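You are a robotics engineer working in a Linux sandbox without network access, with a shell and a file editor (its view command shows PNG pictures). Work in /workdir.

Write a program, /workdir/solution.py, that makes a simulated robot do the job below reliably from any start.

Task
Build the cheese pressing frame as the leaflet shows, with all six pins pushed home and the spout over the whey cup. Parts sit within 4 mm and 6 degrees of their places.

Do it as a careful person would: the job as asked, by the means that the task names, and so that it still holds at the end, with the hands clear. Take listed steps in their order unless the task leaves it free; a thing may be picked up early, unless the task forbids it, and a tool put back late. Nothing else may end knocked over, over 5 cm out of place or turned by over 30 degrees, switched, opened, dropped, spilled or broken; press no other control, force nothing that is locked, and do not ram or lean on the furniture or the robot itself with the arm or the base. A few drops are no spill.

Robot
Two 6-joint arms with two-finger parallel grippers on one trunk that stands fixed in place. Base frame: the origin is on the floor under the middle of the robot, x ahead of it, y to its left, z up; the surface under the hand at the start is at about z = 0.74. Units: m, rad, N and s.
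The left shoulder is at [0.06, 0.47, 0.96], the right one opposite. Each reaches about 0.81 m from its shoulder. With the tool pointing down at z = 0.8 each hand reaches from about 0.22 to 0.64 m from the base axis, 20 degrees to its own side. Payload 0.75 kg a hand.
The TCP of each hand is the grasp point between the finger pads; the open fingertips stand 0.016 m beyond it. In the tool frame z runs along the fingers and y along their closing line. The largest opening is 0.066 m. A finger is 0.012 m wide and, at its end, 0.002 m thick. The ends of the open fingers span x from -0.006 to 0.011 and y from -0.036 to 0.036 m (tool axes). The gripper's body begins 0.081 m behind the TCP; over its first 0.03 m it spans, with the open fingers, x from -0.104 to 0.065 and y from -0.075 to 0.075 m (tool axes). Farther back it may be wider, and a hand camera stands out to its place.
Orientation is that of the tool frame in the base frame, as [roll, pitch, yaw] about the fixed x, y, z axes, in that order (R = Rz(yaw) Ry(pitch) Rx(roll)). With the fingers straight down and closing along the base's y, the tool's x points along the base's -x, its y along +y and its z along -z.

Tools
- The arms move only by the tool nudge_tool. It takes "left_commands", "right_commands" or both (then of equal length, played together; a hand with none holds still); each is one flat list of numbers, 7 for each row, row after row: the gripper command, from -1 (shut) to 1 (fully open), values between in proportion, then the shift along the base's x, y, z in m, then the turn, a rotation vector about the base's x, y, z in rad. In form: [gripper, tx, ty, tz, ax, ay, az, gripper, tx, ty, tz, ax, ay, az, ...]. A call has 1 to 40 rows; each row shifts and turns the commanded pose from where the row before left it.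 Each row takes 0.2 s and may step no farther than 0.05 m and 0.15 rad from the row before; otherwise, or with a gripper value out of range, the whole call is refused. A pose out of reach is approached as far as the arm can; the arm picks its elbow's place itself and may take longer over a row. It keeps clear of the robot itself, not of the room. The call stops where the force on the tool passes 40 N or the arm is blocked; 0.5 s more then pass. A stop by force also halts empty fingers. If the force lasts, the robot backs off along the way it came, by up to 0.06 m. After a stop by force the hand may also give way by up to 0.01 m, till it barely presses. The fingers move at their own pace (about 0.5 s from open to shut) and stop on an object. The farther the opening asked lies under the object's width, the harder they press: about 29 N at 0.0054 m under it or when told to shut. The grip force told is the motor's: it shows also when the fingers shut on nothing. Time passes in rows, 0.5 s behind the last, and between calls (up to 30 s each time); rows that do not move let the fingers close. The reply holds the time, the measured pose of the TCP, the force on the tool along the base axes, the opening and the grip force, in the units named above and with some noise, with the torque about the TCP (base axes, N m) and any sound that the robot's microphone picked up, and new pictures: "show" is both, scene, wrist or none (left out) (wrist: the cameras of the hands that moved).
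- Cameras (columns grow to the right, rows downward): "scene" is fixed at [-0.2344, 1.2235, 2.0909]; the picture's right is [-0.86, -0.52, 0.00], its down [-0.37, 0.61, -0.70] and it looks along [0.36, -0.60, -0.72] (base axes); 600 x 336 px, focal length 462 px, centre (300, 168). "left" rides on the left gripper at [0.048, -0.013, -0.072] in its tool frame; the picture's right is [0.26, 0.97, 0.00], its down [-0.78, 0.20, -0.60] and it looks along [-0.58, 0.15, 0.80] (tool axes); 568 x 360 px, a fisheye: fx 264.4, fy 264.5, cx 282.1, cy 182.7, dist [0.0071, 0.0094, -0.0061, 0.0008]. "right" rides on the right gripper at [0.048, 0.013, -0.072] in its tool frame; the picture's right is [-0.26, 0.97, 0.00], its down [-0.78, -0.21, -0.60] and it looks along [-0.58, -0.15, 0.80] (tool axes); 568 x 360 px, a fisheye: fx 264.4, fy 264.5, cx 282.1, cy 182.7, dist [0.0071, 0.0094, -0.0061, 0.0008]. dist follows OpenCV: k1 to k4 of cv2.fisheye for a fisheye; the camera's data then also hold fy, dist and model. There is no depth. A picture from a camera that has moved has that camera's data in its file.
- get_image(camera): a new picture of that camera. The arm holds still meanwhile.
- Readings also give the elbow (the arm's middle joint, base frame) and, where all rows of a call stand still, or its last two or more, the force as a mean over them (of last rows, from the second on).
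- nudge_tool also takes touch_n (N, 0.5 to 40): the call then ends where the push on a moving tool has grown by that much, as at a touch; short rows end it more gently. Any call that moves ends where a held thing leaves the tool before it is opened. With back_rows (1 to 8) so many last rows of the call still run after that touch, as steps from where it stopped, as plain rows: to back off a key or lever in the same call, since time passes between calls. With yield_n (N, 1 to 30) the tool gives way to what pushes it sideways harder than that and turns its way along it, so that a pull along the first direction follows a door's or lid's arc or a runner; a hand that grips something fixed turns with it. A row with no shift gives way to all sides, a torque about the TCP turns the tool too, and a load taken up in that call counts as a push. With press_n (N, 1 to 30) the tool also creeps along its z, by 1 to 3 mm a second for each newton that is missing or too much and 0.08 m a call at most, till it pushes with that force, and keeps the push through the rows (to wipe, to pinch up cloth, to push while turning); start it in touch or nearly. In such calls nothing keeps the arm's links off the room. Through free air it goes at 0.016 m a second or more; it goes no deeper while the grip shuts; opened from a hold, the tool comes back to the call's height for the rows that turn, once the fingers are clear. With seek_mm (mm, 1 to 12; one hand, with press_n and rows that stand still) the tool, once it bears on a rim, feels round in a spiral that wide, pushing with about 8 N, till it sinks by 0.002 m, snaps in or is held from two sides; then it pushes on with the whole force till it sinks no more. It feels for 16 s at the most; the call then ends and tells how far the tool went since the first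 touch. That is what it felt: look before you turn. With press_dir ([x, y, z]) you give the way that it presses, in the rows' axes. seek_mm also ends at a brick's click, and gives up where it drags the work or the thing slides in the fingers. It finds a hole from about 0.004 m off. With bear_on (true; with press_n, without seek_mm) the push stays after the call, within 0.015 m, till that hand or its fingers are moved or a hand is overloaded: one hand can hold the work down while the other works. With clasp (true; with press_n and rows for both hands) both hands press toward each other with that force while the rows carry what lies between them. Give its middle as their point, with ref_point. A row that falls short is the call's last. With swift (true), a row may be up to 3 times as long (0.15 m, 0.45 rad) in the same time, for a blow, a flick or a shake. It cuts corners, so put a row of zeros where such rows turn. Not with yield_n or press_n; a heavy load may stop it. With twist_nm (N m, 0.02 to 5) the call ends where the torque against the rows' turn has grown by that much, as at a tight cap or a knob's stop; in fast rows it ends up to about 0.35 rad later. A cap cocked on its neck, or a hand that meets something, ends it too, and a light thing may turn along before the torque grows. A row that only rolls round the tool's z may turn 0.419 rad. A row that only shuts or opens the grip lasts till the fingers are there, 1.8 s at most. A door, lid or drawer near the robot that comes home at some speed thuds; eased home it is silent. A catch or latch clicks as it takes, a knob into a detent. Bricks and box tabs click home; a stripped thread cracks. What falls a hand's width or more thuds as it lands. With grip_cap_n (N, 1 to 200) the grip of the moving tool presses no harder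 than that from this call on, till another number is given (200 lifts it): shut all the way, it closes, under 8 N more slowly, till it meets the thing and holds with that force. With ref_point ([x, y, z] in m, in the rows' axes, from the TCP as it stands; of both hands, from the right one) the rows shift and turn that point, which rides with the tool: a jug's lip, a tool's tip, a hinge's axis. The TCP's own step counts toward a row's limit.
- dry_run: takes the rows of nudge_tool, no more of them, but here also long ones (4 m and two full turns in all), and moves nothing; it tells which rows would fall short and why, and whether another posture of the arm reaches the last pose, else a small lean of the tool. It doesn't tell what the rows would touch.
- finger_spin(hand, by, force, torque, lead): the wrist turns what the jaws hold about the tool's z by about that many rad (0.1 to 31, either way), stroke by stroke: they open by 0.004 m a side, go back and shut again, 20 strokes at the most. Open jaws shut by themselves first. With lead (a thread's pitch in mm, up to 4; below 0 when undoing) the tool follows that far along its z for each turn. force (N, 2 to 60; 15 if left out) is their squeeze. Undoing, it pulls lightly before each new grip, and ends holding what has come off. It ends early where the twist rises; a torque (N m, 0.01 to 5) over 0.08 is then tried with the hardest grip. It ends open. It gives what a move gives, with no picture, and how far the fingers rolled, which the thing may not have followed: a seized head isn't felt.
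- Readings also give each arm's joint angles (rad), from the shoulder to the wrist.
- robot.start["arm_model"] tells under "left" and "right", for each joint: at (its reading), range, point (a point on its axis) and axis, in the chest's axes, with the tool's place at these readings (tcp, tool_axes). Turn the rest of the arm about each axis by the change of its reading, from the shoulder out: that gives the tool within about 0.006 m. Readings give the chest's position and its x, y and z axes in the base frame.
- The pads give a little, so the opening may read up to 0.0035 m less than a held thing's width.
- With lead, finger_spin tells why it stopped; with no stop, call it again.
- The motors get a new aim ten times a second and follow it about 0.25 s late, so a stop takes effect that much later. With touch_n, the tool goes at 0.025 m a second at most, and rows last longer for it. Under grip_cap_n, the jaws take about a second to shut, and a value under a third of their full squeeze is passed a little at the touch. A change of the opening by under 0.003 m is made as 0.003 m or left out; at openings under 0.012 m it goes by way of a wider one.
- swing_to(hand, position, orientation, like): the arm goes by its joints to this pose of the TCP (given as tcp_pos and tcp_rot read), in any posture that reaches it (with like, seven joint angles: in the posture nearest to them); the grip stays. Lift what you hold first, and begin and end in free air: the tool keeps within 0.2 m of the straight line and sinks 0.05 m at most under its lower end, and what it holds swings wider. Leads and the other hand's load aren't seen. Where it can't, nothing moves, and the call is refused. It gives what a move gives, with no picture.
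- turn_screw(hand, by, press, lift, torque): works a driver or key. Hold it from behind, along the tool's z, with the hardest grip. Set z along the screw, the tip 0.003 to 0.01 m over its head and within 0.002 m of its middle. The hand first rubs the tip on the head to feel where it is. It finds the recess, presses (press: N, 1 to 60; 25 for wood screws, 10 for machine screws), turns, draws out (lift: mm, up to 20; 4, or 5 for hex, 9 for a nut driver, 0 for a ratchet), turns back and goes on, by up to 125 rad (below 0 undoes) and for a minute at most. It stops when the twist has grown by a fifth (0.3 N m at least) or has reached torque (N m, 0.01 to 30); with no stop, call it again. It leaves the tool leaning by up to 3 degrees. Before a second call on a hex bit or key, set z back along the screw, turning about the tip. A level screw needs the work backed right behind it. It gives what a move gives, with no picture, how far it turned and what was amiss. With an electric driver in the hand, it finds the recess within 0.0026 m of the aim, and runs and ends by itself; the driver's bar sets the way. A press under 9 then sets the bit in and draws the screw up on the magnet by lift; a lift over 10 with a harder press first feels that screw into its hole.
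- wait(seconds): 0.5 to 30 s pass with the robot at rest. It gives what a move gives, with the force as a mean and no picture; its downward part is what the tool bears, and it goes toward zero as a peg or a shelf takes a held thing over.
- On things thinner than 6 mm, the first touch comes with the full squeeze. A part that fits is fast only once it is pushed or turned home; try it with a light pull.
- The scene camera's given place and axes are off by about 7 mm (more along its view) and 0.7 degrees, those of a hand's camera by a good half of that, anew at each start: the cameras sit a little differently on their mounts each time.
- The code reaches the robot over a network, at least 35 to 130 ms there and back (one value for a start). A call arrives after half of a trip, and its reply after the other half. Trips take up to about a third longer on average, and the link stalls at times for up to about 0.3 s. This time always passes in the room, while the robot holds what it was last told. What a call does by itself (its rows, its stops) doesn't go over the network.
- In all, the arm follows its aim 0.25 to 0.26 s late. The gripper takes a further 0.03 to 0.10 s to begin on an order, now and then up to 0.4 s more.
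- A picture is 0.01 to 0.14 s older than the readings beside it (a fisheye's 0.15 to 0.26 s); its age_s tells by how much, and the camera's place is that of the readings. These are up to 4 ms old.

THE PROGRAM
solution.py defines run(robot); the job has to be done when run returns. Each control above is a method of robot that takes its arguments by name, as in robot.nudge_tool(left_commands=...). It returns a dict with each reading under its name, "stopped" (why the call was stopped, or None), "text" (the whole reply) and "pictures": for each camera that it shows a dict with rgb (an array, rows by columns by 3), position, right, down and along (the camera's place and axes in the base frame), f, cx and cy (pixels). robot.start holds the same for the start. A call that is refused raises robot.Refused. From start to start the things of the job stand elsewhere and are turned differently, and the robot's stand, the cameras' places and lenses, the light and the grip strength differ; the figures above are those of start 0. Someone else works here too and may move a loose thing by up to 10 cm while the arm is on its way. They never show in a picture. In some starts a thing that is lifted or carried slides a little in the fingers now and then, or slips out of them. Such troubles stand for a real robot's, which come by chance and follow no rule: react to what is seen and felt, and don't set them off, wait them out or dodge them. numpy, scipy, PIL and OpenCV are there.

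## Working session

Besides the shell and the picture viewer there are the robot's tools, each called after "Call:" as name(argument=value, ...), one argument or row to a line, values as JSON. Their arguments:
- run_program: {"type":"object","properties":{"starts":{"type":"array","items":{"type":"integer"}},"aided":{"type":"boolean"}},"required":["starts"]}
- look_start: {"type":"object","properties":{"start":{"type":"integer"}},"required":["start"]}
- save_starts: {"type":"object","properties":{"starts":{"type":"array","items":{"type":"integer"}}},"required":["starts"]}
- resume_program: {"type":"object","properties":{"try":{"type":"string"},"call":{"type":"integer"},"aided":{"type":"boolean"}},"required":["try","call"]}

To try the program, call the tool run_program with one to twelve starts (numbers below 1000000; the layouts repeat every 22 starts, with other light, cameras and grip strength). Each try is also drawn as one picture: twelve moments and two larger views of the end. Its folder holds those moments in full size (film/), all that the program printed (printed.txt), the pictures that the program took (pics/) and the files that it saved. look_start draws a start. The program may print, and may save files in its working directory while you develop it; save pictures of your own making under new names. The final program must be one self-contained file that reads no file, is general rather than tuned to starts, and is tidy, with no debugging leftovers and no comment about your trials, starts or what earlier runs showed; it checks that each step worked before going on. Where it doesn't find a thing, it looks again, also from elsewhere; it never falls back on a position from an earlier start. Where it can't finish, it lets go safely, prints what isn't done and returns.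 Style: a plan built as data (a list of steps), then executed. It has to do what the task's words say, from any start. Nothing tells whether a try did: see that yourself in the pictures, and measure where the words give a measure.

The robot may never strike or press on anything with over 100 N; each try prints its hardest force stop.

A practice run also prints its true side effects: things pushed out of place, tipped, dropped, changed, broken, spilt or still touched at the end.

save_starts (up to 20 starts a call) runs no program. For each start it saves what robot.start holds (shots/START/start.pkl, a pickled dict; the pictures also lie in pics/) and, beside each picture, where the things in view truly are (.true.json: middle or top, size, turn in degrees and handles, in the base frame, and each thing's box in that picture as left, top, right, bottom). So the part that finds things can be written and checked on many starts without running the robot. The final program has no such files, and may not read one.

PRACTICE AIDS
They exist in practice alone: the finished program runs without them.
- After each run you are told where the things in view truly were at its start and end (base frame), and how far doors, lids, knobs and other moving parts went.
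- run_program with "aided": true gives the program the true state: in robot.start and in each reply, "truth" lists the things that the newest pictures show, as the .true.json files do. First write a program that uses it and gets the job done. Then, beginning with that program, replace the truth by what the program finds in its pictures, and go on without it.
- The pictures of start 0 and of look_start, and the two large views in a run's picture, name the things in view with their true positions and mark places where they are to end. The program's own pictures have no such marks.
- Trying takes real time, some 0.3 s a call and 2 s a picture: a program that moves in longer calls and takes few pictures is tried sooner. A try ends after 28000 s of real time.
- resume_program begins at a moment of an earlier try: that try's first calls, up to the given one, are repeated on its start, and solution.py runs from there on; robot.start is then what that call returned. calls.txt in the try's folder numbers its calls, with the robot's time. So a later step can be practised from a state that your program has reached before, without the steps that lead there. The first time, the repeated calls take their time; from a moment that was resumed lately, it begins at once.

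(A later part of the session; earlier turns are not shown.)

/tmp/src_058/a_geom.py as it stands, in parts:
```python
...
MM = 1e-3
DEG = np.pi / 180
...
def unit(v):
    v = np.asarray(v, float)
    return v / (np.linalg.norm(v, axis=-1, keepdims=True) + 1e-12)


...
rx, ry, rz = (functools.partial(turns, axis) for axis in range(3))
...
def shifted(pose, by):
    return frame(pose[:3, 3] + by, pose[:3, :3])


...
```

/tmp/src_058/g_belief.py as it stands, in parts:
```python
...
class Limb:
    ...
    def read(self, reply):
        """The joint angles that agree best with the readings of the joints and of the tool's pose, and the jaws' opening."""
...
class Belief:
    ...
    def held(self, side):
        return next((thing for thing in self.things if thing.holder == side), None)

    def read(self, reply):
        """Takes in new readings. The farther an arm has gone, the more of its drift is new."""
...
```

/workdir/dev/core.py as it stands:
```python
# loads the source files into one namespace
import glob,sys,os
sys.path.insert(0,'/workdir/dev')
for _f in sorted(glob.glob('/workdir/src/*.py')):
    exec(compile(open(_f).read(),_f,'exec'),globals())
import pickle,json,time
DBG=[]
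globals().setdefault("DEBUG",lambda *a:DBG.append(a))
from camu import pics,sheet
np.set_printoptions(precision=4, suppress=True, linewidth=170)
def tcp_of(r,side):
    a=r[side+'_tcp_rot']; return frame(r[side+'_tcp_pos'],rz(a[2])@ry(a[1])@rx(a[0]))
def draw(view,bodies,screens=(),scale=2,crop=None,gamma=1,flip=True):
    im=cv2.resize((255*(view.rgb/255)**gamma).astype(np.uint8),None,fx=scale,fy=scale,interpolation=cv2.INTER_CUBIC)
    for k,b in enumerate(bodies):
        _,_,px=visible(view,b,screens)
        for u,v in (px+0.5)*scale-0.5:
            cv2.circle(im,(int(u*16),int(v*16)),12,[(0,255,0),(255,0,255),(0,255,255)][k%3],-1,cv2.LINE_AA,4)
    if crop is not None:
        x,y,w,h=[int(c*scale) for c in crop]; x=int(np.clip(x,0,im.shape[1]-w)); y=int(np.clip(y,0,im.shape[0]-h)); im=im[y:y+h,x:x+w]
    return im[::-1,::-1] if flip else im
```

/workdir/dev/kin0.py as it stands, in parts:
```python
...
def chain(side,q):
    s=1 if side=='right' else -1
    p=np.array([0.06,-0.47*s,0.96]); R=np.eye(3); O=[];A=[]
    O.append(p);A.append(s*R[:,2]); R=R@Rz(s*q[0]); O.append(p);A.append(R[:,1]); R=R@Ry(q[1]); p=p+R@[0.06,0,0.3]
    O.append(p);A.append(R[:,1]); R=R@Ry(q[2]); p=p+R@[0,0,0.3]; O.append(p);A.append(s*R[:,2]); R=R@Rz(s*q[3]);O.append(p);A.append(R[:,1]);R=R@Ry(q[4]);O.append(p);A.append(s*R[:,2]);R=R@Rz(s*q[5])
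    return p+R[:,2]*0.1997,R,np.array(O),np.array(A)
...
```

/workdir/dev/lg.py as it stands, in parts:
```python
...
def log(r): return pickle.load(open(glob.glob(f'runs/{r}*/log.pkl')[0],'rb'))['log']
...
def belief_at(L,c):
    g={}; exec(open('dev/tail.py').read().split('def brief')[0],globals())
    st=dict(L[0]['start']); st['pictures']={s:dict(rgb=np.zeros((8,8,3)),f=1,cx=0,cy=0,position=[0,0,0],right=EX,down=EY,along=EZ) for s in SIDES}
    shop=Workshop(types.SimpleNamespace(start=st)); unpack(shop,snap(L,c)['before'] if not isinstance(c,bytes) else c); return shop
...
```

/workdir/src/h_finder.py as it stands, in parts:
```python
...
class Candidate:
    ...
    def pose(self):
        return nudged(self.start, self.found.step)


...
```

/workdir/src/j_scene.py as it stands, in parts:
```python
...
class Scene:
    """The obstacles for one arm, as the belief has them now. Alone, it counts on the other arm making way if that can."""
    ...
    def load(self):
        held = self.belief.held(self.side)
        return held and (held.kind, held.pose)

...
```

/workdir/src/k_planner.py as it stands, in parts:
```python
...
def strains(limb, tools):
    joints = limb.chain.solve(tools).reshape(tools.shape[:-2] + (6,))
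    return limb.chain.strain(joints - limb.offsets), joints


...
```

```bash
cd /workdir; cat src/k_planner.py src/f_arm.py
```

```text
# ---------------------------------------------------------------- choosing arms, grips, spots and viewpoints

@dataclass
class Berth:
    """Where a part is taken or left: its pose there, the way out, how far that runs in its mates, and the mates."""
    pose: np.ndarray
    way: np.ndarray = field(default_factory=EZ.copy)
    depth: float = 0.0
    mates: tuple = ()


@dataclass
class Hold:
    """How an arm serves a berth: the grip, the symmetry that the part is turned by, and the opening of the jaws."""
    cost: float
    side: str
    grip: Grip
    symmetry: np.ndarray
    gap: float


@dataclass
class Move:
    """The next move of a part: the hold that picks it up, and the spot for it if it cannot go straight to its seat."""
    cost: float
    thing: Thing
    pick: Hold
    spot: Berth = None


BACK_OFF = 60 * MM      # the open hand comes and goes this far along its fingers
STAND_OFF = 25 * MM     # a part is brought this near to its mates by a free route
RELAY_COST = 1.6        # of setting a part down and taking it anew; an easy hold costs nothing
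POOR = 4.5
NO_MOVE = Move(np.inf, None, None)
EYE = np.array([48, 0, -72]) * MM   # the camera, in the tool's frame
SPOUT = np.array([-76, 0, 28]) * MM
KNOB_END = np.array([-21.5, 0, -2]) * MM
SAG = frame([0, 0, -0.5 * MM], ry(-2.5 * DEG))      # of a pin in its hole, under the weight of its knob
FRONT = unit(np.array([-1, 0, 0.6]))


@functools.cache
def usable_grips(kind):
    """The grips in which the part stays clear of the palm. Those that hide its leading end or its spout from the camera cost more."""
    palm, grips = hand_skin()[0][~hand_skin()[1].any(1)], []
    for grip in GRIPS[kind][0]:
        if SHAPES[kind].distance(carry(grip.tool, palm)).min() > 5 * MM:
            end = carry(inverse(grip.tool), {"pin": (0.04, 0, 0), "dish": SPOUT}.get(kind, (0, 0, 0)))
            hidden = end[0] > EYE[0] and kind not in ("lever", "guide bar") or kind == "dish" and abs(end[1]) < 0.05
            grips.append(replace(grip, cost=grip.cost + 0.5 * hidden))
    return grips


def stations(tools, berth):
    """Tool poses on the way of the open hand to the part, and on the way of the part out of the berth."""
    backs, outs = np.array([0, 0.2, 0.5, 1]) * BACK_OFF, np.linspace(0, berth.depth + STAND_OFF, 4)[1:]
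    poses = np.repeat(tools[:, None], len(backs) + len(outs), 1)
    poses[:, :len(backs), :3, 3] -= backs[:, None] * tools[:, None, :3, 2]
    poses[:, len(backs):, :3, 3] += outs[:, None] * berth.way
    return poses, len(backs)


def strains(limb, tools):
    joints = limb.chain.solve(tools).reshape(tools.shape[:-2] + (6,))
    return limb.chain.strain(joints - limb.offsets), joints


def right_way_up(kind, pose):
    """The symmetries that leave a part, as it lies, with that side up for which its grips are made."""
    ups = (pose @ GRIPS[kind][1])[:, 2, :3] @ (-EY if abs(pose[2, 2]) < 0.5 else EZ)
    return GRIPS[kind][1][ups > ups.max() - 0.02]


def opening_for(width, spare=8 * MM):
    return np.clip(width + spare, 13 * MM, MAX_GAP)


def holds(scene, kind, berth, grips, taking):
    """The best hold for each of these grips that can serve the berth."""
    if not grips:
        return {}
    symmetries = GRIPS[kind][1] if berth.mates else right_way_up(kind, berth.pose)
    in_part = np.array([grip.tool for grip in grips])
    which, turned = (grid.ravel() for grid in np.indices((len(grips), len(symmetries))))
    poses, opened = stations(berth.pose @ symmetries[turned] @ in_part[which], berth)
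    strain, joints = strains(scene.limb, poses)
    cost = strain.max(1)
    if kind == "pin" and not berth.mates:
        cost += 2 * np.abs((berth.pose @ symmetries[turned])[:, 2, 1])
    keep = np.flatnonzero(cost < 2.5)
    if not len(keep):
        return {}
    if berth.mates:
        cost += 2 * strain[:, [0, -1]].max(1)
    which, turned, joints, cost = which[keep], turned[keep], joints[keep], cost[keep]
    widths = np.array([grips[k].width for k in which])
    sunk = 6 * MM if scene.belief.held(scene.side) and not (taking or berth.mates) else 0.8 * MM    # a part may be let go just above the table

    def crowding(rows, gaps):
        table, rest = (room.reshape(rows.shape[:2]).min(1) for room in scene.room(rows.reshape(-1, 6), np.repeat(gaps, rows.shape[1])))
        return np.where((table > -sunk) & (rest > -1.2 * MM), 1.2 * np.clip(1 - rest / (8 * MM), 0, 2) ** 2, np.inf)

    cost = cost + crowding(joints[:, opened:], widths) / 2
    best = {}
    for spare, extra in ((20 * MM, 0.0), (11 * MM, 0.3), (6 * MM, 0.9)) if taking else ((8 * MM, 0.0),):
        gaps = opening_for(widths, spare)
        total = cost + crowding(joints[:, :opened], gaps) + extra
        for k in np.flatnonzero(np.isfinite(total)):
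            grip = grips[which[k]]
            if grip not in best or total[k] < best[grip].cost:
                best[grip] = Hold(total[k], scene.side, grip, symmetries[turned[k]], gaps[k])
    return best


def free_spots(belief, thing, count):
    """Random poses in which the part would lie on the bare table clear of all others, and the room round each."""
    table, kind = belief.table, KINDS[thing.kind]
    free = table.top.copy()
    for body in table.fixtures + [Body(other.shape, other.pose) for other in belief.things
                                  if other is not thing and not other.lost and not other.holder]:
        rows, columns = table.cells(carry(body.pose, body.shape.skeleton))
        cv2.fillConvexPoly(free, cv2.convexHull(np.column_stack([columns, rows]).astype(np.int32)), 0)
    room = cv2.distanceTransform(free, cv2.DIST_L2, 5) * table.CELL
    cells = table.grid[(room > 20 * MM) & (table.grid[..., 0] < 0.7)]
    poses = np.tile(np.eye(4), (count, 1, 1))
    poses[:, :3, :3], poses[:, :3, 3] = rz(belief.rng.uniform(-np.pi, np.pi, count)), cells[belief.rng.integers(len(cells), size=count)]
    poses = poses @ kind.resting
    room = room[table.cells(part_skin(kind.name)[:60] @ poses[:, :3, :3].transpose(0, 2, 1) + poses[:, None, :3, 3])].min(1)
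    return poses[room > 11 * MM], room[room > 11 * MM]


def reach_costs(belief, kind, poses, others):
    """For each pose on the table a lower bound on the cost of serving it, with the holds at the move's other end."""
    best = np.full(len(poses), np.inf)
    for side, other in others.items():
        grips = sorted(other, key=lambda grip: grip.cost + other[grip].cost)[:40]
        if grips:
            limb = belief.limbs[side]
            near = np.flatnonzero(np.linalg.norm((poses[:, :3, 3] - limb.chain.shoulder)[:, :2], axis=1) < 0.72)
            in_part = right_way_up(kind, poses[0])[::1 + (kind not in ("pin", "guide bar")), None] @ np.array([grip.tool for grip in grips])
            costs = strains(limb, poses[near, None, None] @ in_part)[0] + [grip.cost + other[grip].cost for grip in grips]
            best[near] = np.minimum(best[near], costs.min((1, 2), initial=np.inf))
    return best


def cost_of(move):
    return move.cost


def steadying_grips():
    """The grips that sit squarely on the lever and keep the hand to the right of the plunger."""
    return [grip for grip in usable_grips("lever") if abs(grip.tool[2, 1]) < 0.01 and carry(grip.tool, hand_skin()[0])[:, 1].max() < -5 * MM]


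def easiest(served):
    """The best of the holds of both arms, or None."""
    return min((hold for side in served for hold in served[side].values()), key=lambda hold: hold.grip.cost + hold.cost, default=None)


def cheapest(first, second):
    """The cost of the best pair of holds with the same arm and grip, and the first of that pair."""
    pairs = [(grip.cost + hold.cost + second[side][grip].cost, hold)
             for side in first for grip, hold in first[side].items() if grip in second.get(side, ())]
    return min(pairs, key=lambda pair: pair[0], default=(np.inf, None))


class Planner:
    """Works out moves for one part. Things may be thought away, and ghosts (pairs of a side and a body) there once it is fitted."""

    def __init__(self, belief, thing, without=(), ghosts=(), berth=None):
        self.belief, self.thing, self.kind, self.berth = belief, thing, thing.kind, berth or Berth(thing.pose)
        self.scenes = {side: Scene(belief, side, (thing, *without), True, [body for whose, body in ghosts if whose == side])
                       for side in SIDES if belief.held(side) in (None, thing)}
        self.now = Planner(belief, thing, without, (), berth) if ghosts else self

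    def serve(self, berth, taking, among=None):
        return {side: holds(scene, self.kind, berth, list(among.get(side, ())) if among else usable_grips(self.kind), taking)
                for side, scene in self.scenes.items()}

    def picks(self):
        if self.thing.holder:
            grip = replace(self.thing.grip, tool=inverse(self.thing.pose), cost=0.0)
            return {self.thing.holder: {grip: Hold(0.0, self.thing.holder, grip, np.eye(4), grip.width)}}
        return self.serve(self.berth, True)

    def ease(self):
        """The cost of the easiest pick."""
        hold = easiest(self.picks)
        return hold.grip.cost + hold.cost if hold else np.inf

    def fittings(self, seat):
        """The holds that can bring the part into a seat. There are none while a loose thing lies in its way."""
        scene = next(iter(self.scenes.values()))
        swept = carry(seat.pose, part_skin(self.kind)) + np.linspace(0, seat.depth + STAND_OFF, 8)[:, None, None] * seat.way
        if scene.distances(swept, [body for thing, body in scene.things.items() if thing not in seat.mates]).min() < 1.5 * MM:
            return {}
        grips = {side: usable_grips(self.kind) + list(self.picks.get(side, ())) * bool(self.thing.holder) for side in SIDES}
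        return self.serve(seat, False, {side: [grip for grip in grips[side] if not grip.makeshift] for side in SIDES})

    def direct(self, fittings):
        cost, pick = cheapest(self.picks, fittings)
        return Move(cost, self.thing, pick)

    def relay(self, fittings=None, dislike=lambda places: 0):
        """The best move to a spot on the table, from which the part can then be fitted (if fittings are given)."""
        best = NO_MOVE
        for enough in (RELAY_COST + 1.5, POOR, POOR + 1):
            best = self.better_relay(best, fittings, dislike)
            if best.cost < enough:
                break
        return best

    def pass_on(self, side):
        """A move that at least brings the part well into the reach of an arm, or nearer to it."""
        def beyond(places):
            return np.maximum(np.linalg.norm((places - self.belief.limbs[side].chain.shoulder)[..., :2], axis=-1) - 0.63, 0)

        now = beyond(carry(self.belief.pose(self.thing) @ inverse(KINDS[self.kind].resting), np.zeros(3)))
        move = self.relay(None, lambda places: np.where(beyond(places) > max(now - 0.015, 0), np.inf, 25 * beyond(places)))
        return replace(move, cost=move.cost + 2 * RELAY_COST)

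    def better_relay(self, best, fittings, dislike):
        """Draws a new set of spots, and tries the most promising ones."""
        poses, room = free_spots(self.belief, self.thing, 12000)
        within, picks = np.ones(len(poses), bool), self.now.picks
        for served in filter(None, (picks, fittings)):
            shoulders = np.reshape([self.belief.limbs[side].chain.shoulder[:2] for side in served if served[side]], (-1, 2))
            within &= (np.linalg.norm(poses[:, None, :2, 3] - shoulders, axis=2) < 0.7).any(1)
        plain = RELAY_COST + 0.6 * np.clip(1 - room / (45 * MM), 0, 1) ** 2 + dislike(poses[:, :3, 3])
        within = np.flatnonzero(within & (plain < best.cost))[:900]
        if not len(within):
            return best
        poses, plain = poses[within], plain[within]
        bounds = plain + reach_costs(self.belief, self.kind, poses, picks)
        if fittings:
            bounds += reach_costs(self.belief, self.kind, poses, fittings)
        for tried, k in enumerate(np.argsort(bounds)[:40]):
            if bounds[k] + 0.03 * tried >= best.cost:
                break
            spot = Berth(poses[k])
            cost, pick = cheapest(picks, self.now.serve(spot, False, picks))
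            if fittings and np.isfinite(cost):
                cost += cheapest(self.serve(spot, True, fittings), fittings)[0]
            if cost + plain[k] < best.cost:
                best = Move(cost + plain[k], self.thing, pick, spot)
        return best


def prod(belief, pin, end, seat, run):
    """The arm and tool pose with which the shut fingertips best meet the end of a pin, coming some way along its axis."""
    tilt, swing, flip = (grid.ravel() * DEG for grid in np.meshgrid([15, 22, 30, 38, 46, 55], [-30, -15, 0, 15, 30], [0, 180]))
    tools = np.tile(np.eye(4), (len(tilt), 1, 1))
    tools[:, :3, :3] = rz(swing) @ ry(-tilt) @ DOWN @ rz(flip)
    corners = np.column_stack([np.where(flip, 8.1, -1.6), 0 * flip, 0 * flip + 16]) * MM
    tools[:, :3, 3] = end - np.einsum("nij,nj->ni", tools[:, :3, :3], corners)
    poses = np.array([[tool, shifted(tool, run * seat.way), backed(shifted(tool, 10 * MM * seat.way), 40 * MM)] for tool in tools])
    best = (np.inf, None, None)
    for side in SIDES:
        if not belief.held(side):
            strain, joints = strains(belief.limbs[side], poses)
            room = np.minimum(*Scene(belief, side, (pin,), True).room(joints.reshape(-1, 6), 0.0)).reshape(strain.shape).min(1)
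            cost = (strain.max(1) + np.where(room > 0, 1.2 * np.clip(1 - room / (8 * MM), 0, 1) ** 2, np.inf) + np.abs(tilt - 30 * DEG)
                    + np.abs(swing) + 0.3 * np.linalg.norm(joints[:, 0] - belief.limbs[side].joints, axis=1))
            if cost.min() < best[0]:
                best = cost.min(), side, tools[cost.argmin()]
    return best[1:]


def viewpoints(belief, side, target, distance, within, tried, axis):
    """Joint angles, best first, from which the camera sees a point clear of the fingers, from within some degrees of an axis."""
    limb, scene = belief.limbs[side], Scene(belief, side)
    sight = unit(limb.mount[:3, :3] @ [0, -0.36, 1])
    yaw, pitch, roll, far = (grid.ravel() for grid in np.meshgrid(
        np.arange(-180, 180, 15) * DEG, np.arange(-70, 51, 10) * DEG, np.array([-20, 0, 20]) * DEG, [0.85, 1, 1.2]))
    tools = np.tile(np.eye(4), (len(yaw), 1, 1))
    tools[:, :3, :3] = rz(yaw) @ ry(pitch) @ rx(roll) @ DOWN
    rays = tools[:, :3, :3] @ sight
    eyes = target - rays * distance * far[:, None]
    tools[:, :3, 3] = eyes - tools[:, :3, :3] @ limb.mount[:3, 3]
    strain, joints = strains(limb, tools)
    cost = (strain + 0.2 * np.linalg.norm(joints - limb.joints, axis=1) + 1.5 * np.abs(np.log(far)) + 0.5 * np.abs(roll)
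            + 4 * np.maximum(np.arccos(np.clip(-rays @ axis, -1, 1)) - within * DEG, 0))
    for eye in tried:
        cost += 2 * np.exp(-np.linalg.norm(eyes - eye, axis=1) / (0.35 * distance))
    order = np.argsort(cost)[:200]
    order = order[np.isfinite(cost[order])]
    if not len(order):
        return []
    room = np.minimum(*scene.room(joints[order], MAX_GAP, scene.load()))
    cost = np.where(room > 15 * MM, cost[order], np.inf)
    for body in list(scene.things.values()) + scene.fixtures + scene.other:
        into = inverse(body.pose)
        if body.shape.distance(carry(into, [target]))[0] > 12 * MM:
            cost += 2 * body.shape.hides(carry(into, target), carry(into, eyes[order]), 4 * MM)
    return [joints[order[k]] for k in np.argsort(cost)[:4] if np.isfinite(cost[k])]


# ---------------------------------------------------------------- the arms

class Chain:
    """Kinematics of one arm."""

    LOW = np.array([-1.9, -1.2, 0.44, -2.9, 0.13, -2.93])
    HIGH = np.array([1.9, 1.212, 2.85, 2.9, 2.12, 2.93])
    EASE = np.array([0.3, 0.16, 0.49, 0.4, 0.54, 0.25])
    UPPER, FORE, HAND = np.array([0.0595, 0, 0.3]), 0.3, 0.1998
    CRANK = np.arctan2(UPPER[0], UPPER[2])

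    def __init__(self, side, chest):
        self.sign = 1 if side == "right" else -1
        self.shoulder = np.array([0.06, -0.47 * self.sign, 0]) + chest

    def links(self, joints):
        """Tool poses, elbows and wrists for rows of joint angles."""
        q = np.atleast_2d(joints)
        upper = rz(self.sign * q[:, 0]) @ ry(q[:, 1])
        fore = upper @ ry(q[:, 2])
        elbow = self.shoulder + upper @ self.UPPER
        wrist = elbow + fore[:, :, 2] * self.FORE
        poses = np.tile(np.eye(4), (len(q), 1, 1))
        poses[:, :3, :3] = fore @ rz(self.sign * q[:, 3]) @ ry(q[:, 4]) @ rz(self.sign * q[:, 5])
        poses[:, :3, 3] = wrist + poses[:, :3, 2] * self.HAND
        return poses, elbow, wrist

    def pose(self, joints):
        return self.links(joints)[0][0]

    def jacobian(self, joints):
        poses = self.links(joints + np.vstack([np.zeros(6), 1e-6 * np.eye(6)]))[0]
        return np.array([step_to(poses[0], pose) for pose in poses[1:]]).T / 1e-6

    def solve(self, poses):
        """Joint angles for tool poses, with the elbow up and the wrist bent forward. Out of reach, the arm is straight."""
        poses = np.reshape(poses, (-1, 4, 4))
        wrist = poses[:, :3, 3] - poses[:, :3, 2] * self.HAND - self.shoulder
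        span, upper = np.linalg.norm(wrist, axis=1), np.linalg.norm(self.UPPER)
        bend = np.arccos(np.clip((span ** 2 - upper ** 2 - self.FORE ** 2) / (2 * upper * self.FORE), -1, 1))
        swing = np.arctan2(wrist[:, 1], wrist[:, 0])
        lean = (np.arctan2(np.hypot(wrist[:, 0], wrist[:, 1]), wrist[:, 2])
                - np.arctan2(self.FORE * np.sin(bend), upper + self.FORE * np.cos(bend)))
        m = (rz(swing) @ ry(lean + bend)).transpose(0, 2, 1) @ poses[:, :3, :3]
        return np.column_stack([self.sign * swing, lean - self.CRANK, bend + self.CRANK,
                                self.sign * np.arctan2(m[:, 1, 2], m[:, 0, 2]), np.arccos(np.clip(m[:, 2, 2], -1, 1)),
                                self.sign * np.arctan2(m[:, 2, 1], -m[:, 2, 0])])

    def strain(self, joints, margin=0.0):
        """A cost that grows toward the joints' limits, a straight elbow and a straight wrist; infinite beyond them."""
        room = np.minimum(joints - self.LOW, self.HIGH - joints) + margin * self.EASE / self.EASE[1]
        return np.where((room > 0).all(-1), (np.clip(1 - room / self.EASE, 0, 1) ** 2).sum(-1), np.inf)

    def near(self, pose, joints):
        """The joint angles for a pose that is close to that of the given ones."""
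        scale = np.array([1, 1, 1, 0.15, 0.15, 0.15])
        for _ in range(4):
            jacobian, miss = self.jacobian(joints) * scale[:, None], step_to(self.pose(joints), pose) * scale
            joints = joints + np.linalg.solve(jacobian.T @ jacobian + 1e-4 * np.eye(6), jacobian.T @ miss)
        return joints
```

```bash
cd /workdir; cat dev/lg.py | head -60; ls runs | tail -5; head -40 runs/061*/trace.txt | cut -c1-200
```

```text
from core import *
import glob,zlib,types
os.chdir('/workdir')
def log(r): return pickle.load(open(glob.glob(f'runs/{r}*/log.pkl')[0],'rb'))['log']
def pic(L,c):
    p=dict(next(e for e in L if e['kind']=='get_image' and e['call']==c)['pic']); p['rgb']=cv2.imdecode(p['rgb'],1); return p
def snap(L,c): return next(e for e in L if e['kind']=='snap' and e['call']==c)
def overlay(L,c,scale=1,crop=None,lines=True,focus=None,size=(240,180),gamma=0.85):
    s=snap(L,c); v=View(pic(L,c)); v.pose=s['camera']
    B=[Body(SHAPES[k],p) for k,p,r,h in s['things']]; H=[Body(finger_shape(g),t) for t,g in s['tools'].values()]
    if focus is not None:
        k,p,*_=next((t for t in s['things'] if t[3]),None) if focus[0]=='held' else min((t for t in s['things'] if t[0]==focus[0]),key=lambda t:np.linalg.norm(t[1][:3,3]-v.pose[:3,3]))
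        px=v.project(carry(p,np.array(focus[1])*MM)); crop=(px[0]-size[0]/2,px[1]-size[1]/2,*size)
    return np.ascontiguousarray(draw(v,B+H if lines else [],B+H,scale=scale,crop=crop,gamma=gamma))
def belief_at(L,c):
    g={}; exec(open('dev/tail.py').read().split('def brief')[0],globals())
    st=dict(L[0]['start']); st['pictures']={s:dict(rgb=np.zeros((8,8,3)),f=1,cx=0,cy=0,position=[0,0,0],right=EX,down=EY,along=EZ) for s in SIDES}
    shop=Workshop(types.SimpleNamespace(start=st)); unpack(shop,snap(L,c)['before'] if not isinstance(c,bytes) else c); return shop
if __name__=='__main__':
    # lg.py RUN calls... [s=scale] [raw] [f=kind:x,y,z] [w=W,H]
    L=log(sys.argv[1]); o=dict(a.split('=') for a in sys.argv[2:] if '=' in a); C=[int(a) for a in sys.argv[2:] if a.isdigit()]
    f=o.get('f'); f=f and (f.split(':')[0].replace('_',' '),eval(f.split(':')[1]) if ':' in f else (0,0,0))
    ims=[overlay(L,c,float(o.get('s',2 if f else 1)),lines=l,focus=f,size=eval(o.get('w','240,180'))) for l in ((False,) if 'raw' in sys.argv else (False,True) if 'both' in sys.argv else (True,)) for c in C]
    sheet(ims,'v/a.png',int(o.get('c',min(len(ims),len(C) if 'both' in sys.argv and len(C)>1 else 3 if f else 2))),C*2)
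def shop_at(r,c):
    d=pickle.load(open(glob.glob(f'runs/{r}*/log.pkl')[0],'rb')); return belief_at(d['log'],d['ck'][c])
057_start60
058_start60
059_start60
060_start60
061_start60
52 move large weight 3.5 via [ 49.  -34.5  74. ]
52 take large weight right c1.1+0.7 w54 gap66 z[  0  68 -73] x[  0 -73 -68] at[ 0 -6 20]
54  travel_to  -> None err[ 1.7 -0.7 -1.7 -0.   0.3  0.1]
55  look r 4 dtool [ 0.1 -0.3 -0.3]
56  jaws 66.0m -> None 65.9
57  glide  -> None err[-0.8  1.6  3.2  0.4 -0.2 -0.4]
58  look r 2 dtool [0.2 0.1 0.2]
59  glide  -> None err[-0.5  0.  -0.  -0.1  0.1 -0.2]
60  steer  -> None err[ 0.6 -0.8 -0.2 -0.1  0.  -0.2]
61  steer  -> None err[ 0.4 -0.5 -0.7 -0.1  0.  -0. ]
62  jaws 0.0m -> None 53.4
63 glide  -> None err[-3.3 -1.7 -7.1 -0.4  0.9 -0. ]
64 look r 2 held:True dtool [ 0.4 -0.1 -0.1] dheld [ 0.2 -0.2 -0.5  0.1 -0.3 -0.1]
65 jaws 0.0m -> None 53.4
66 jaws 0.0m -> None 53.4
66 bring 
67  travel_to  !! Setback('the right arm was stopped: stopped in row 5 (right hand): the force on the tool passed its limit at 40 N (the readings are from after the sto
67 /bring !! Setback('the right arm was stopped: stopped in row 5 (right hand): the force on the tool passed its limit at 40 N (the readings are from after the sto
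67 bring 
68  travel_to  !! Setback('the right arm was stopped: stopped in row 18 (right hand): the force on the tool passed its limit at 40 N (the readings are from after the st
68 /bring !! Setback('the right arm was stopped: stopped in row 18 (right hand): the force on the tool passed its limit at 40 N (the readings are from after the st
69 jaws 0.0m -> None 53.4
71 glide  !! Setback('the right arm was held up')
72 jaws 0.0m -> None 53.4
74 glide  !! Setback('the right arm was held up')
75 jaws 0.0m -> None 53.4
77 glide  !! Setback('the right arm was held up')
78 jaws 0.0m -> None 53.4
79 glide  !! Setback('the right arm was stopped: stopped in row 7 (right hand): the force on the tool passed its limit at 40 N (the readings are from after the sto
81 travel_to  -> None err[ 0.6 -0.3  1.5  0.2 -0.3 -0.1]
82 glide  -> None err[-0.1  1.1 -0.  -0.1  0.   0.2]
83 jaws 0.0m -> None 53.4
84 jaws 0.0m -> None 53.4
84 bring 
85  travel_to  !! Setback('the right arm was stopped: stopped in row 5 (right hand): the force on the tool passed its limit at 40 N (the readings are from after the sto
85 /bring !! Setback('the right arm was stopped: stopped in row 5 (right hand): the force on the tool passed its limit at 40 N (the readings are from after the sto
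85 bring 
89  travel_to  -> None err[-0.4 -0.9  0.8 -0.2  0.1  0. ]
90  look r 7 held:True dtool [ 0.1  0.8 -0.6] dheld [-0.1  0.1  0.  -0.  -0.1  0. ]
91 jaws 0.0m -> None 53.4
```

```bash
cd /workdir; cat src/j_scene.py; cat src/n_lookout.py
```

```text
# ---------------------------------------------------------------- collisions and routes

def skin(shape, spacing):
    """Points about the spacing apart on the surface of a shape, its corners among them."""
    low, high = shape.bounds
    points = np.random.default_rng(0).uniform(low - 2 * MM, high + 2 * MM, (20000, 3))
    for _ in range(2):
        depth = shape.distance(points)
        slope = np.column_stack([shape.distance(points + 1e-5 * axis) - depth for axis in np.eye(3)])
        points = points - unit(slope) * depth[:, None]
    points = np.vstack([shape.skeleton, points[np.abs(shape.distance(points)) < 0.3 * MM]])
    chosen, apart = [], np.full(len(points), np.inf)
    while apart.max() > 0.75 * spacing:
        chosen.append(np.argmax(apart))
        apart = np.minimum(apart, np.linalg.norm(points - points[chosen[-1]], axis=1))
    return points[chosen]


@functools.cache
def part_skin(kind):
    return skin(SHAPES[kind], 12 * MM)


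@functools.cache
def hand_skin():
    """Points on the hand with its fingers shut, the way each one moves as they open, and the room each one needs."""
    tips = [(x, sign * y, 16) for x in (-1.6, 3.2, 8.1) for y in (0.01, 2.5) for sign in (1, -1)]
    fine, coarse, palm = skin(finger_shape(0.001), 6 * MM), skin(finger_shape(0.001), 13 * MM), skin(PALM, 22 * MM)
    fingers = np.vstack([fine[fine[:, 2] > -0.012], coarse[coarse[:, 2] <= -0.012]])
    fingers[:, 1] -= 0.5 * MM * np.sign(fingers[:, 1])
    fingers = np.vstack([np.array(tips) * MM, fingers])
    points = np.vstack([fingers, palm])
    opening = np.concatenate([np.sign(fingers[:, 1]) / 2, np.zeros(len(palm))])[:, None] * EY
    return points, opening, np.interp(-points[:, 2], [-0.012, 0.04, 0.08, 0.2], np.array([0.8, 3, 6, 12]) * MM)


def arm_bodies(belief, side):
    """One arm and its hand, as obstacles."""
    limb = belief.limbs[side]
    _, elbow, wrist = limb.chain.links(limb.joints + limb.offsets)
    links = Shape(20)
    links.tube(limb.chain.shoulder / MM, elbow[0] / MM, 60)
    links.tube(elbow[0] / MM, wrist[0] / MM, 48)
    return [Body(links, np.eye(4))] + belief.hand_bodies(side)


class Scene:
    """The obstacles for one arm, as the belief has them now. Alone, it counts on the other arm making way if that can."""

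    FAR = 30 * MM

    def __init__(self, belief, side, without=(), alone=False, ghosts=()):
        self.belief, self.side, self.limb = belief, side, belief.limbs[side]
        self.things = {thing: Body(thing.shape, belief.pose(thing)) for thing in belief.things
                       if not thing.lost and thing.holder != side and thing not in without}
        self.fixtures = [*belief.table.fixtures, *belief.table.beyond, *ghosts, Body(SHAPES["robot"], frame(self.limb.chain.shoulder))]
        self.other = [] if alone and belief.held(other_side(side)) in (None, *without) else arm_bodies(belief, other_side(side))

    def distances(self, points, bodies):
        """For rows of points the distance of each to the nearest body, if that is near."""
        flat = np.ascontiguousarray(points.reshape(-1, 3).T)
        best, low, high = np.full(flat.shape[1], 1.0), flat.min(1), flat.max(1)
        for body in bodies:
            middle = carry(body.pose, body.shape.ball[0])
            half = np.abs(body.pose[:3, :3]) @ (body.shape.bounds[1] - body.shape.ball[0]) + 2.5 * self.FAR
            if (middle + half > low).all() and (middle - half < high).all():
                near = np.flatnonzero((np.abs(flat - middle[:, None]) < half[:, None]).all(0))
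                own = body.pose[:3, :3].T @ (flat[:, near] - body.pose[:3, 3:])
                best[near] = np.minimum(best[near], body.shape.distance(own.T))
        return best.reshape(points.shape[:-1])

    def room(self, joints, gap, load=None):
        """The room to spare, up to FAR, at true joint angles: from the table, and from everything else.

        The load is a kind of part and its pose in the tool's frame.
        """
        tools, elbows, wrists = self.limb.chain.links(joints)
        points, opening, needs = hand_skin()
        hand = points + opening * np.reshape(gap, (-1, 1, 1))
        hand = hand @ tools[:, :3, :3].transpose(0, 2, 1) + tools[:, None, :3, 3]
        fore = wrists[:, None] + np.linspace(0, 1, 8)[:, None] * (elbows - wrists)[:, None]
        bodies = list(self.things.values())
        points, needs = np.concatenate([hand, fore], 1), np.concatenate([needs, np.full(8, 55 * MM)])
        table = (points[..., 2] - TABLE - needs).min(1)
        rest = (self.distances(points, bodies + self.fixtures) - needs).min(1)
        if self.other:
            rest = np.minimum(rest, (self.distances(points[:, ::-2], self.other) - needs[::-2]).min(1) - 15 * MM)
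        if load:
            poses = tools @ load[1]
            points = part_skin(load[0]) @ poses[:, :3, :3].transpose(0, 2, 1) + poses[:, None, :3, 3]
            rest = np.minimum(rest, self.distances(points, bodies + self.fixtures + self.other).min(1))
            table = np.minimum(table, points[..., 2].min(1) - TABLE)
        return np.minimum(table, self.FAR), np.minimum(rest, self.FAR)

    def load(self):
        held = self.belief.held(self.side)
        return held and (held.kind, held.pose)

    def way_out(self, gap):
        """The pose to which the hand gets most freely by a short straight move, or None. Half of the ways lie between the jaws."""
        tool = self.limb.tool()
        ways = self.belief.rng.normal(0.6 * (EZ - tool[:3, 2]), 1, (160, 3))
        ways[::2] -= np.outer(ways[::2] @ tool[:3, 1], tool[:3, 1])
        poses = np.array([[shifted(tool, length * MM * way) for length in (5, 12, 22, 35, 50)] for way in unit(ways)])
        strain, joints = strains(self.limb, poses)
        room = np.minimum(*self.room(joints.reshape(-1, 6), gap, self.load())).reshape(strain.shape)
        merit = np.where(np.isfinite(strain[:, 1:]).all(1), room.clip(max=3 * MM).sum(1) + 0.2 * room[:, -1], -np.inf)
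        return poses[merit.argmax(), -1] if np.isfinite(merit.max()) else None

    def route(self, goal, gap):
        """Waypoints (true joint angles) of a free way from where the arm is to the goal, or None.

        Edges between drawn nodes are checked as the search comes upon them, and cost the more the tighter they are.
        """
        chain, rng, held, load = self.limb.chain, self.belief.rng, self.belief.held(self.side), self.load()
        ends = np.array([self.limb.joints + self.limb.offsets, goal])
        tools = chain.links(ends)[0]
        end_room = np.minimum(*self.room(ends, gap, load))

        def toll(joints):
            poses, room = chain.links(joints)[0], np.minimum(*self.room(joints, gap, load))
            wanted = np.min([np.linalg.norm(poses[:, :3, 3] - tool[:3, 3], axis=1) / 4 + 0.025 * np.abs(joints - end).max(1)
                             + there - 2 * MM for tool, end, there in zip(tools, ends, end_room)], axis=0).clip(max=22 * MM)
            tipped = (poses @ held.pose)[:, 2, 2] < 0.6 if held and held.kind in ("cup", "dish", "mould") else False
            return np.where((room < np.minimum(wanted, 4 * MM)) | tipped, np.inf, 0.003 * (np.maximum(wanted - room, 0) / MM) ** 2)

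        def detour(joints, wide):
            """A node near these joint angles that is clear of everything, if there is one."""
            pose = chain.pose(joints)
            poses = np.repeat(pose[None], 24, 0)
            inward = unit((chain.shoulder - pose[:3, 3]) * (1, 1, 0))
            shifts = rng.uniform(0, wide, (24, 1)) * EZ + rng.uniform(0, wide, (24, 1)) ** 2 / wide * inward + rng.normal(0, wide / 8, (24, 3))
            poses[:, :3, 3] += shifts
            drawn = chain.solve(poses)
            drawn[:, 3:] = np.where(rng.random((24, 1)) < 0.5, joints[3:], drawn[:, 3:])
            costs = np.linalg.norm(shifts, axis=1) + 0.03 * chain.strain(drawn) + toll(drawn) + 10 * (self.FAR - np.minimum(*self.room(drawn, gap, load)))
            return drawn[np.argsort(costs)[:min(np.isfinite(costs).sum(), 1)]]

        def ways_out(end, tool):
            """Nodes to which the hand gets from an end most freely, and some high above it."""
            shifts = np.vstack([0.05 * EZ, 0.12 * EZ, -0.06 * tool[:3, 2], 0.07 * unit(rng.normal(0.9 * EZ, 1, (24, 3)))])
            drawn = chain.solve(np.array([shifted(tool, shift) for shift in shifts]))
            lines = end + np.array([0.15, 0.3, 0.5, 0.75, 1])[:, None, None] * (drawn - end)
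            costs = toll(lines.reshape(-1, 6)).reshape(5, -1).sum(0) + 0.01 * chain.strain(drawn) + 0.02 * (np.arange(len(drawn)) > 2)
            return np.vstack([drawn[np.argsort(costs)[:3]], end + np.outer([0.3, 0.55], [0, -1, 0, 0, 0.5, 0])])

        raised = np.vstack([ways_out(end, tool) for end, tool in zip(ends, tools)])
        nodes, tolls, best = np.vstack([ends, raised[np.isfinite(chain.strain(raised) + toll(raised))]]), {}, None
        for turn_count in range(240):
            lengths = np.linalg.norm((nodes[:, None] - nodes) * (0.5, 0.5, 0.4, 0.15, 0.2, 0.12), axis=2)
            costs = lengths + 0.03 + 0.02 * turn_count * lengths ** 2
            for (i, j), paid in tolls.items():
                costs[i, j] = costs[j, i] = lengths[i, j] + 0.03 + paid
            previous = dijkstra(costs, indices=1, return_predecessors=True)[1]
            if previous[0] < 0:
                nodes = np.vstack([nodes, detour(nodes[rng.integers(len(nodes), size=2)].mean(0), 0.3)])
                continue
            path = [0]
            while path[-1] != 1:
                path.append(previous[path[-1]])
            edges = [tuple(sorted(edge)) for edge in zip(path, path[1:])]
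            unknown = [edge for edge in edges if edge not in tolls]
            if not unknown:
                best = nodes[path]
                if sum(tolls[edge] for edge in edges) < 0.02 + 0.005 * turn_count:
                    break
            i, j = max(unknown, key=lengths.__getitem__) if unknown else max(edges, key=tolls.get)
            line = np.linspace(nodes[i], nodes[j], int(lengths[i, j] / 0.014) + 2)
            paid = toll(line)
            tolls[i, j] = paid.max()
            if paid.max() > 0.02 and (np.isfinite(paid.max()) or turn_count % 4 == 3):
                nodes = np.vstack([nodes, detour(line[rng.choice(np.flatnonzero(paid == paid.max()))], 0.12 + 0.002 * turn_count)])
        return best


# ---------------------------------------------------------------- looking round

class Hopeless(Exception):
    """The job cannot be finished."""


class Lookout:
    """Takes pictures and keeps the belief up with them."""

    BASE_GUESSES = [(0.42, 0.1), (0.42, -0.03), (0.42, 0.22), (0.54, 0.1), (0.33, 0.1), (0.5, -0.15), (0.5, 0.3)]
    SWEEP = {"left": [(0.6, 0.17), (0.64, 0.42), (0.48, 0.56), (0.3, 0.52), (0.4, 0.34), (0.27, 0.17)],
             "right": [(0.58, -0.1), (0.66, -0.33), (0.52, -0.48), (0.3, -0.46), (0.42, -0.27), (0.28, -0.13)]}

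    def __init__(self, robot):
        self.robot, self.belief = robot, Belief(robot.start)
        self.hands = {side: Hand(robot, self.belief, side) for side in SIDES}

    def use(self, side):
        """This hand, with the other one out of its way unless that holds something."""
        if not self.belief.held(other_side(side)):
            self.hands[other_side(side)].park()
        return self.hands[side]

    def look(self, side, lax=False, slacks=None, doubted=None):
        """Takes a picture, and returns for each known thing whether it showed (None if it was out of sight).

        A doubted thing has to compete anew with the missing ones for its place.
        """
        belief, limb = self.belief, self.belief.limbs[side]
        shot = Shot(belief, side, self.robot.get_image(camera=side)["pictures"][side])
        if limb.anchors < 3 and limb.gap > 0.9 * MAX_GAP:
            shot.calibrate()
        if limb.anchors < 2:
            bases = belief.of_kind("base")
            shot.discover(["base"], 0.5)
            limb.anchors += bool(shot.track(bases[0]) if bases else belief.of_kind("base"))
            if limb.anchors < 2:
                return {}
        limb.anchors += 1
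        seen = shot.track_all(slacks or {})
        for thing, shown in seen.items():
            sure = thing.fitted or thing.holder or thing.kind == "base" or thing.kind in FIXED and thing.sightings > 2
            if shown is False and not sure and shot.well_placed(thing.pose, thing.shape):
                thing.lost = True
        shot.map_table()
        if doubted:
            doubted.lost = True
        shot.discover(KINDS, *((0.58, 0.7) if lax else ()))
        if doubted and doubted.lost:
            doubted.lost = belief.occupied(doubted.kind, doubted.pose)
        belief.lay_pins()
        return seen

    def inspect(self, side, target, distance, within, tried=None, axis=EZ, **options):
        """Looks at a point, from a new direction if eyes that were tried are listed. Returns what look() does, if it can."""
        hand = self.use(side)
        for joints in viewpoints(self.belief, side, target, distance, within, tried or (), axis):
            try:
                hand.travel(joints)
            except Setback:
                continue
            if hand.opening < MAX_GAP and not self.belief.held(side):
                hand.jaws(MAX_GAP)
            if tried is not None:
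                tried.append(self.belief.camera(side)[:3, 3])
            return self.look(side, **options)
        return {}

    def nearer(self, point):
        """The side whose arm is free and nearer to a point."""
        return min(SIDES, key=lambda side: np.linalg.norm(self.belief.limbs[side].chain.shoulder - point) + bool(self.belief.held(side)))

    def survey(self):
        """Ties each arm to the base plate, and sweeps the table with it."""
        belief = self.belief
        for side in SIDES:
            tried = []
            for guess in self.BASE_GUESSES:
                bases = belief.of_kind("base")
                self.inspect(side, carry(bases[0].pose, [-0.02, 0, 0.02]) if bases else np.array([*guess, TABLE]), 0.36, 25, tried)
                if belief.limbs[side].anchors >= 2:
                    break
            else:
                raise Hopeless("the base plate is not to be seen")
            for place in self.SWEEP[side]:
                self.inspect(side, np.array([*place, TABLE]), 0.34, 22)
        for _ in range(2):
            belief.table.outline(belief.known())
            self.follow_hints()
            self.confirm()
            for kind in KINDS:
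                self.find(kind)
        belief.table.outline(belief.known())
        for pin in belief.of_kind("pin"):
            self.gauge(pin)

    def gauge(self, pin):
        """Looks from both sides at a pin that leans on something, since its height is hard to tell from above."""
        if abs(pin.pose[2, 0]) > 0.07 or pin.pose[2, 3] > TABLE + 10 * MM:
            self.belief.loosen(pin, KINDS["pin"].doubt(4 * MM))
            for sign in (1, -1):
                self.inspect(self.nearer(pin.pose[:3, 3]), pin.pose[:3, 3], 0.17, 20, axis=unit(sign * pin.pose[:3, 1] + 1.2 * EZ))

    def study(self, shape, pose, tried=None, **options):
        """Looks at a shape from above, with the nearer hand."""
        centre = carry(pose, shape.ball[0])
        return self.inspect(self.nearer(centre), centre, 0.2 + shape.ball[1], 25, tried, **options)

    def confirm(self):
        """Looks again at each thing that has seldom shown, and gives it up if it does not show now."""
        for thing in self.belief.things:
            if thing.sightings < 3 and not thing.lost:
                thing.lost = not self.study(thing.shape, thing.pose).get(thing)

    def follow_hints(self, lax=False):
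        """Looks closer at what earlier pictures seemed to show of the missing things."""
        belief, tried = self.belief, []
        for _ in range(10):
            belief.hints = [hint for hint in belief.hints if belief.missing(hint.kind.name) and not belief.occupied(hint.kind.name, hint.pose)]
            if not belief.hints:
                return
            hint = max(belief.hints, key=lambda hint: hint.merit)
            belief.hints.remove(hint)
            self.study(hint.kind.shape, hint.pose, tried, lax=lax)

    def find(self, kind, everywhere=True):
        """Searches for the missing things of a kind: round where they were, among their look-alikes, and all over the table."""
        belief, tried = self.belief, []
        places = [(thing.pose[:2, 3] + shift, None) for shift in ((0, 0), (0.07, 0), (-0.07, 0), (0, 0.08), (0, -0.08))
                  for thing in belief.things if thing.kind == kind and thing.lost]
        for _ in range(2 * everywhere):
            places += [(carry(thing.pose, thing.shape.ball[0])[:2], thing) for thing in belief.known() if self.may_be(thing, kind)]
            places += [(place + belief.rng.uniform(-0.06, 0.06, 2), None) for side in SIDES for place in self.SWEEP[side]]
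        for count, (place, doubted) in enumerate(places):
            if not belief.missing(kind):
                break
            target, lax = np.array([*place, TABLE]), count > 13 and not doubted
            self.inspect(self.nearer(target), target, 0.3, 22, tried, lax=lax, doubted=doubted)
            self.follow_hints(lax)

    @staticmethod
    def may_be(thing, kind):
        """Whether a loose thing looks enough like another kind to have been taken for the wrong one."""
        return KINDS[thing.kind].colour == KINDS[kind].colour and not (thing.kind in (kind, *FIXED) or thing.fitted or thing.holder)
```

```bash
cd /workdir/dev; cat > t1.py <<'E'
from lg import *
L=log('061'); shop=belief_at(L,64); b=shop.belief; hand=shop.hands['right']; limb=hand.limb
e=[e for e in L if e.get('call')==62 and e['kind']=='nudge_tool'][0]; print([k for k in e['r']])
q=np.array(e['r']['right_joint angles']); print(q, limb.joints)
b.read(e['r']); print(limb.joints, limb.tool()[:3,3])
w=b.held('right'); print(b.pose(w)[:3,3], np.linalg.norm((b.pose(w)[:3,3]-limb.chain.shoulder)[:2]))
scene, tool = Scene(b,'right'), limb.tool()
inward = unit((limb.chain.shoulder - tool[:3, 3]) * (1, 1, 0))
shifts = (rz(np.array([0, 20, -20, 40, -40]) * DEG) @ inward)[:, None] * np.arange(8, 90, 8)[:, None] * MM
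strain, joints = strains(limb, np.array([[shifted(tool, shift) for shift in lane] for lane in shifts]))
room = scene.room(joints.reshape(-1, 6), limb.gap, scene.load())[1].reshape(strain.shape)
np.set_printoptions(precision=2,suppress=True,linewidth=200)
print(strain); print(joints[...,4]); print(joints[...,1]); print(room*1e3)
for t in b.things: print(t.kind, (b.pose(t)[:3,3]*1e3).round())
E
python t1.py
```

```text
['stopped', 'text', 'clock', 'left_tcp_pos', 'left_tcp_rot', 'left_wrist_force', 'left_mean force', 'left_moment', 'left_finger_gap', 'left_grip_force', 'left_joint angles', 'left_elbow', 'right_tcp_pos', 'right_tcp_rot', 'right_wrist_force', 'right_mean force', 'right_moment', 'right_finger_gap', 'right_grip_force', 'right_joint angles', 'right_elbow', "right joints allow a turn about the tool's z of", 'chest position', 'chest axes']
[ 0.5  1.2  0.   0.7  0.   0.4 -0. ] [ 0.5  1.1  0.8  0.   0.5 -0. ]
[ 0.5  1.2  0.7  0.   0.4 -0. ] [ 0.7 -0.1  0.8]
[ 0.7 -0.1  0.7] 0.7226521372555889
[[0.73 0.51 0.46 0.5  0.59 0.68 0.77 0.86 0.96  inf  inf]
 [0.75 0.53 0.46 0.48 0.56 0.64 0.72 0.8  0.88 0.96  inf]
 [0.75 0.53 0.46 0.48 0.56 0.64 0.72 0.8  0.89 0.97  inf]
 [0.81 0.59 0.49 0.46 0.48 0.53 0.59 0.65 0.7  0.75 0.8 ]
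 [0.81 0.59 0.49 0.46 0.48 0.53 0.59 0.65 0.71 0.76 0.81]]
[[0.4  0.35 0.32 0.28 0.25 0.22 0.19 0.16 0.14 0.11 0.08]
 [0.4  0.36 0.32 0.29 0.26 0.23 0.21 0.18 0.16 0.13 0.11]
 [0.4  0.36 0.32 0.29 0.26 0.23 0.2  0.18 0.16 0.13 0.11]
 [0.41 0.37 0.34 0.32 0.29 0.27 0.25 0.23 0.21 0.2  0.18]
 [0.41 0.37 0.34 0.32 0.29 0.27 0.25 0.23 0.21 0.19 0.18]]
[[1.15 1.12 1.08 1.05 1.02 1.   0.97 0.95 0.92 0.9  0.88]
 [1.16 1.12 1.09 1.06 1.03 1.01 0.98 0.96 0.94 0.92 0.9 ]
 [1.16 1.12 1.09 1.06 1.03 1.01 0.98 0.96 0.94 0.92 0.9 ]
 [1.16 1.13 1.11 1.08 1.06 1.04 1.02 1.   0.98 0.96 0.95]
 [1.16 1.13 1.11 1.08 1.06 1.04 1.02 1.   0.98 0.96 0.95]]
[[13.78  8.02  5.7   2.52  1.85 -0.47 -0.47 -0.47 -0.3  -1.21 -5.87]
 [15.32 11.63  5.26  0.92 -0.5  -0.37  1.41  1.89  1.61  0.5  -2.27]
 [12.92  6.59  3.88  1.47  0.55 -3.09 -3.01 -3.   -0.9  -1.82 -3.01]
 [13.5   8.3   4.39  2.64  1.    4.04  0.08  0.09  0.59  0.09  0.1 ]
 [12.91  6.57  3.88  1.47  0.54 -3.14 -3.   -3.   -1.91 -2.19 -3.21]]
base [477. 202. 740.]
short post [473. 355. 753.]
pin [295. 226. 749.]
follower [291. 150. 740.]
lever [589. 237. 740.]
pin rest [354. -84. 740.]
cup [537. 559. 740.]
plunger [268. 513. 750.]
tall post [600. 447. 753.]
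pin [302. 308. 748.]
dish [573. -13. 740.]
middling weight [481. -88. 740.]
peg [ 460. -213.  740.]
pin [ 345. -279.  748.]
mould [ 676. -284.  740.]
small weight [ 556. -200.  740.]
pin [ 481. -278.  748.]
pin [459. -22. 748.]
large weight [ 682. -102.  739.]
pin [ 595. -212.  749.]
guide bar [660. 289. 740.]
```

```bash
cd /workdir/dev; sed -i 's/^scene, tool = /b.things=[t for t in b.things if "weight" in t.kind or t.kind in ("base","pin rest")]\nscene, tool = /' t1.py; python t1.py | sed -n '15,24p'; cat ../dev/build.py; ls ../runs | grep 051; grep -n "large weight" ../runs/051_start60*/trace.txt | head
```

```text
[[1.15 1.12 1.08 1.05 1.02 1.   0.97 0.95 0.92 0.9  0.88]
 [1.16 1.12 1.09 1.06 1.03 1.01 0.98 0.96 0.94 0.92 0.9 ]
 [1.16 1.12 1.09 1.06 1.03 1.01 0.98 0.96 0.94 0.92 0.9 ]
 [1.16 1.13 1.11 1.08 1.06 1.04 1.02 1.   0.98 0.96 0.95]
 [1.16 1.13 1.11 1.08 1.06 1.04 1.02 1.   0.98 0.96 0.95]]
[[21.21 15.92 12.62  7.98  1.85 -0.47 -0.47 -0.47 -0.3   4.02 10.68]
 [21.61 16.69 12.94  7.32  5.23  5.23  4.31  1.89  1.61  3.38  7.34]
 [21.69 16.84 13.59  7.3   0.99 -0.48 -0.48 -0.48 -0.49  2.19  8.92]
 [22.82 19.13 14.84  9.79  6.59  4.04  0.08  0.09  0.59  0.09  0.1 ]
 [22.96 19.41 17.13 13.55  9.66  7.47  7.31  9.2  12.85 13.68  8.79]]
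# usage: build.py final | build.py [until=NAME] [resume=RUN:CALL]
import sys,glob,pickle,base64,os
os.chdir('/workdir')
src=''.join(open(f).read() for f in sorted(glob.glob('src/*.py')))
o=dict(a.split('=') for a in sys.argv[1:] if '=' in a)
if 'final' not in sys.argv:
    blob=start=None
    if 'resume' in o:
        r,c=o['resume'].split(':'); d=pickle.load(open(glob.glob(f'runs/{r}*/log.pkl')[0],'rb')); blob=base64.b64encode(d['ck'][int(c)]).decode()
        start={k:(v if not hasattr(v,'tolist') else v.tolist()) for k,v in d['log'][0]['start'].items() if k.startswith(('left_','right_','chest'))}
    src+=f"\nRESUME={blob!r}\nSTART={start!r}\nUNTIL={o.get('until')!r}\nKEEP_LOOKS={o.get('keep','1')=='1'}\n"+open('dev/tail.py').read()
    if 'extra' in o: src+=open(o['extra']).read()
open('solution.py','w').write(src); compile(src,'solution.py','exec')
051_start60
051_start90
18:37  look r 8 NEW large weight dtool [ 0.6 -0.1  1.8]
712:799  look l 3 -large weight dtool [ 0.2 -0.4  0.3]
976:1042 ==== STEP large weight call 1042
977:1042 next_move large weight -> move large weight 1.8 
978:1042 take large weight right c1.1+0.7 w54 gap66 z[  0  68 -73] x[  0 -73 -68] at[ 0 -6 20]
998:1057 ==== STEP large weight call 1057
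999:1057 next_move large weight -> move large weight 0.0 
1007:1059 ==== STEP large weight call 1059
1008:1059 next_move large weight -> move large weight 0.0 
1016:1061 ==== STEP large weight call 1061
```

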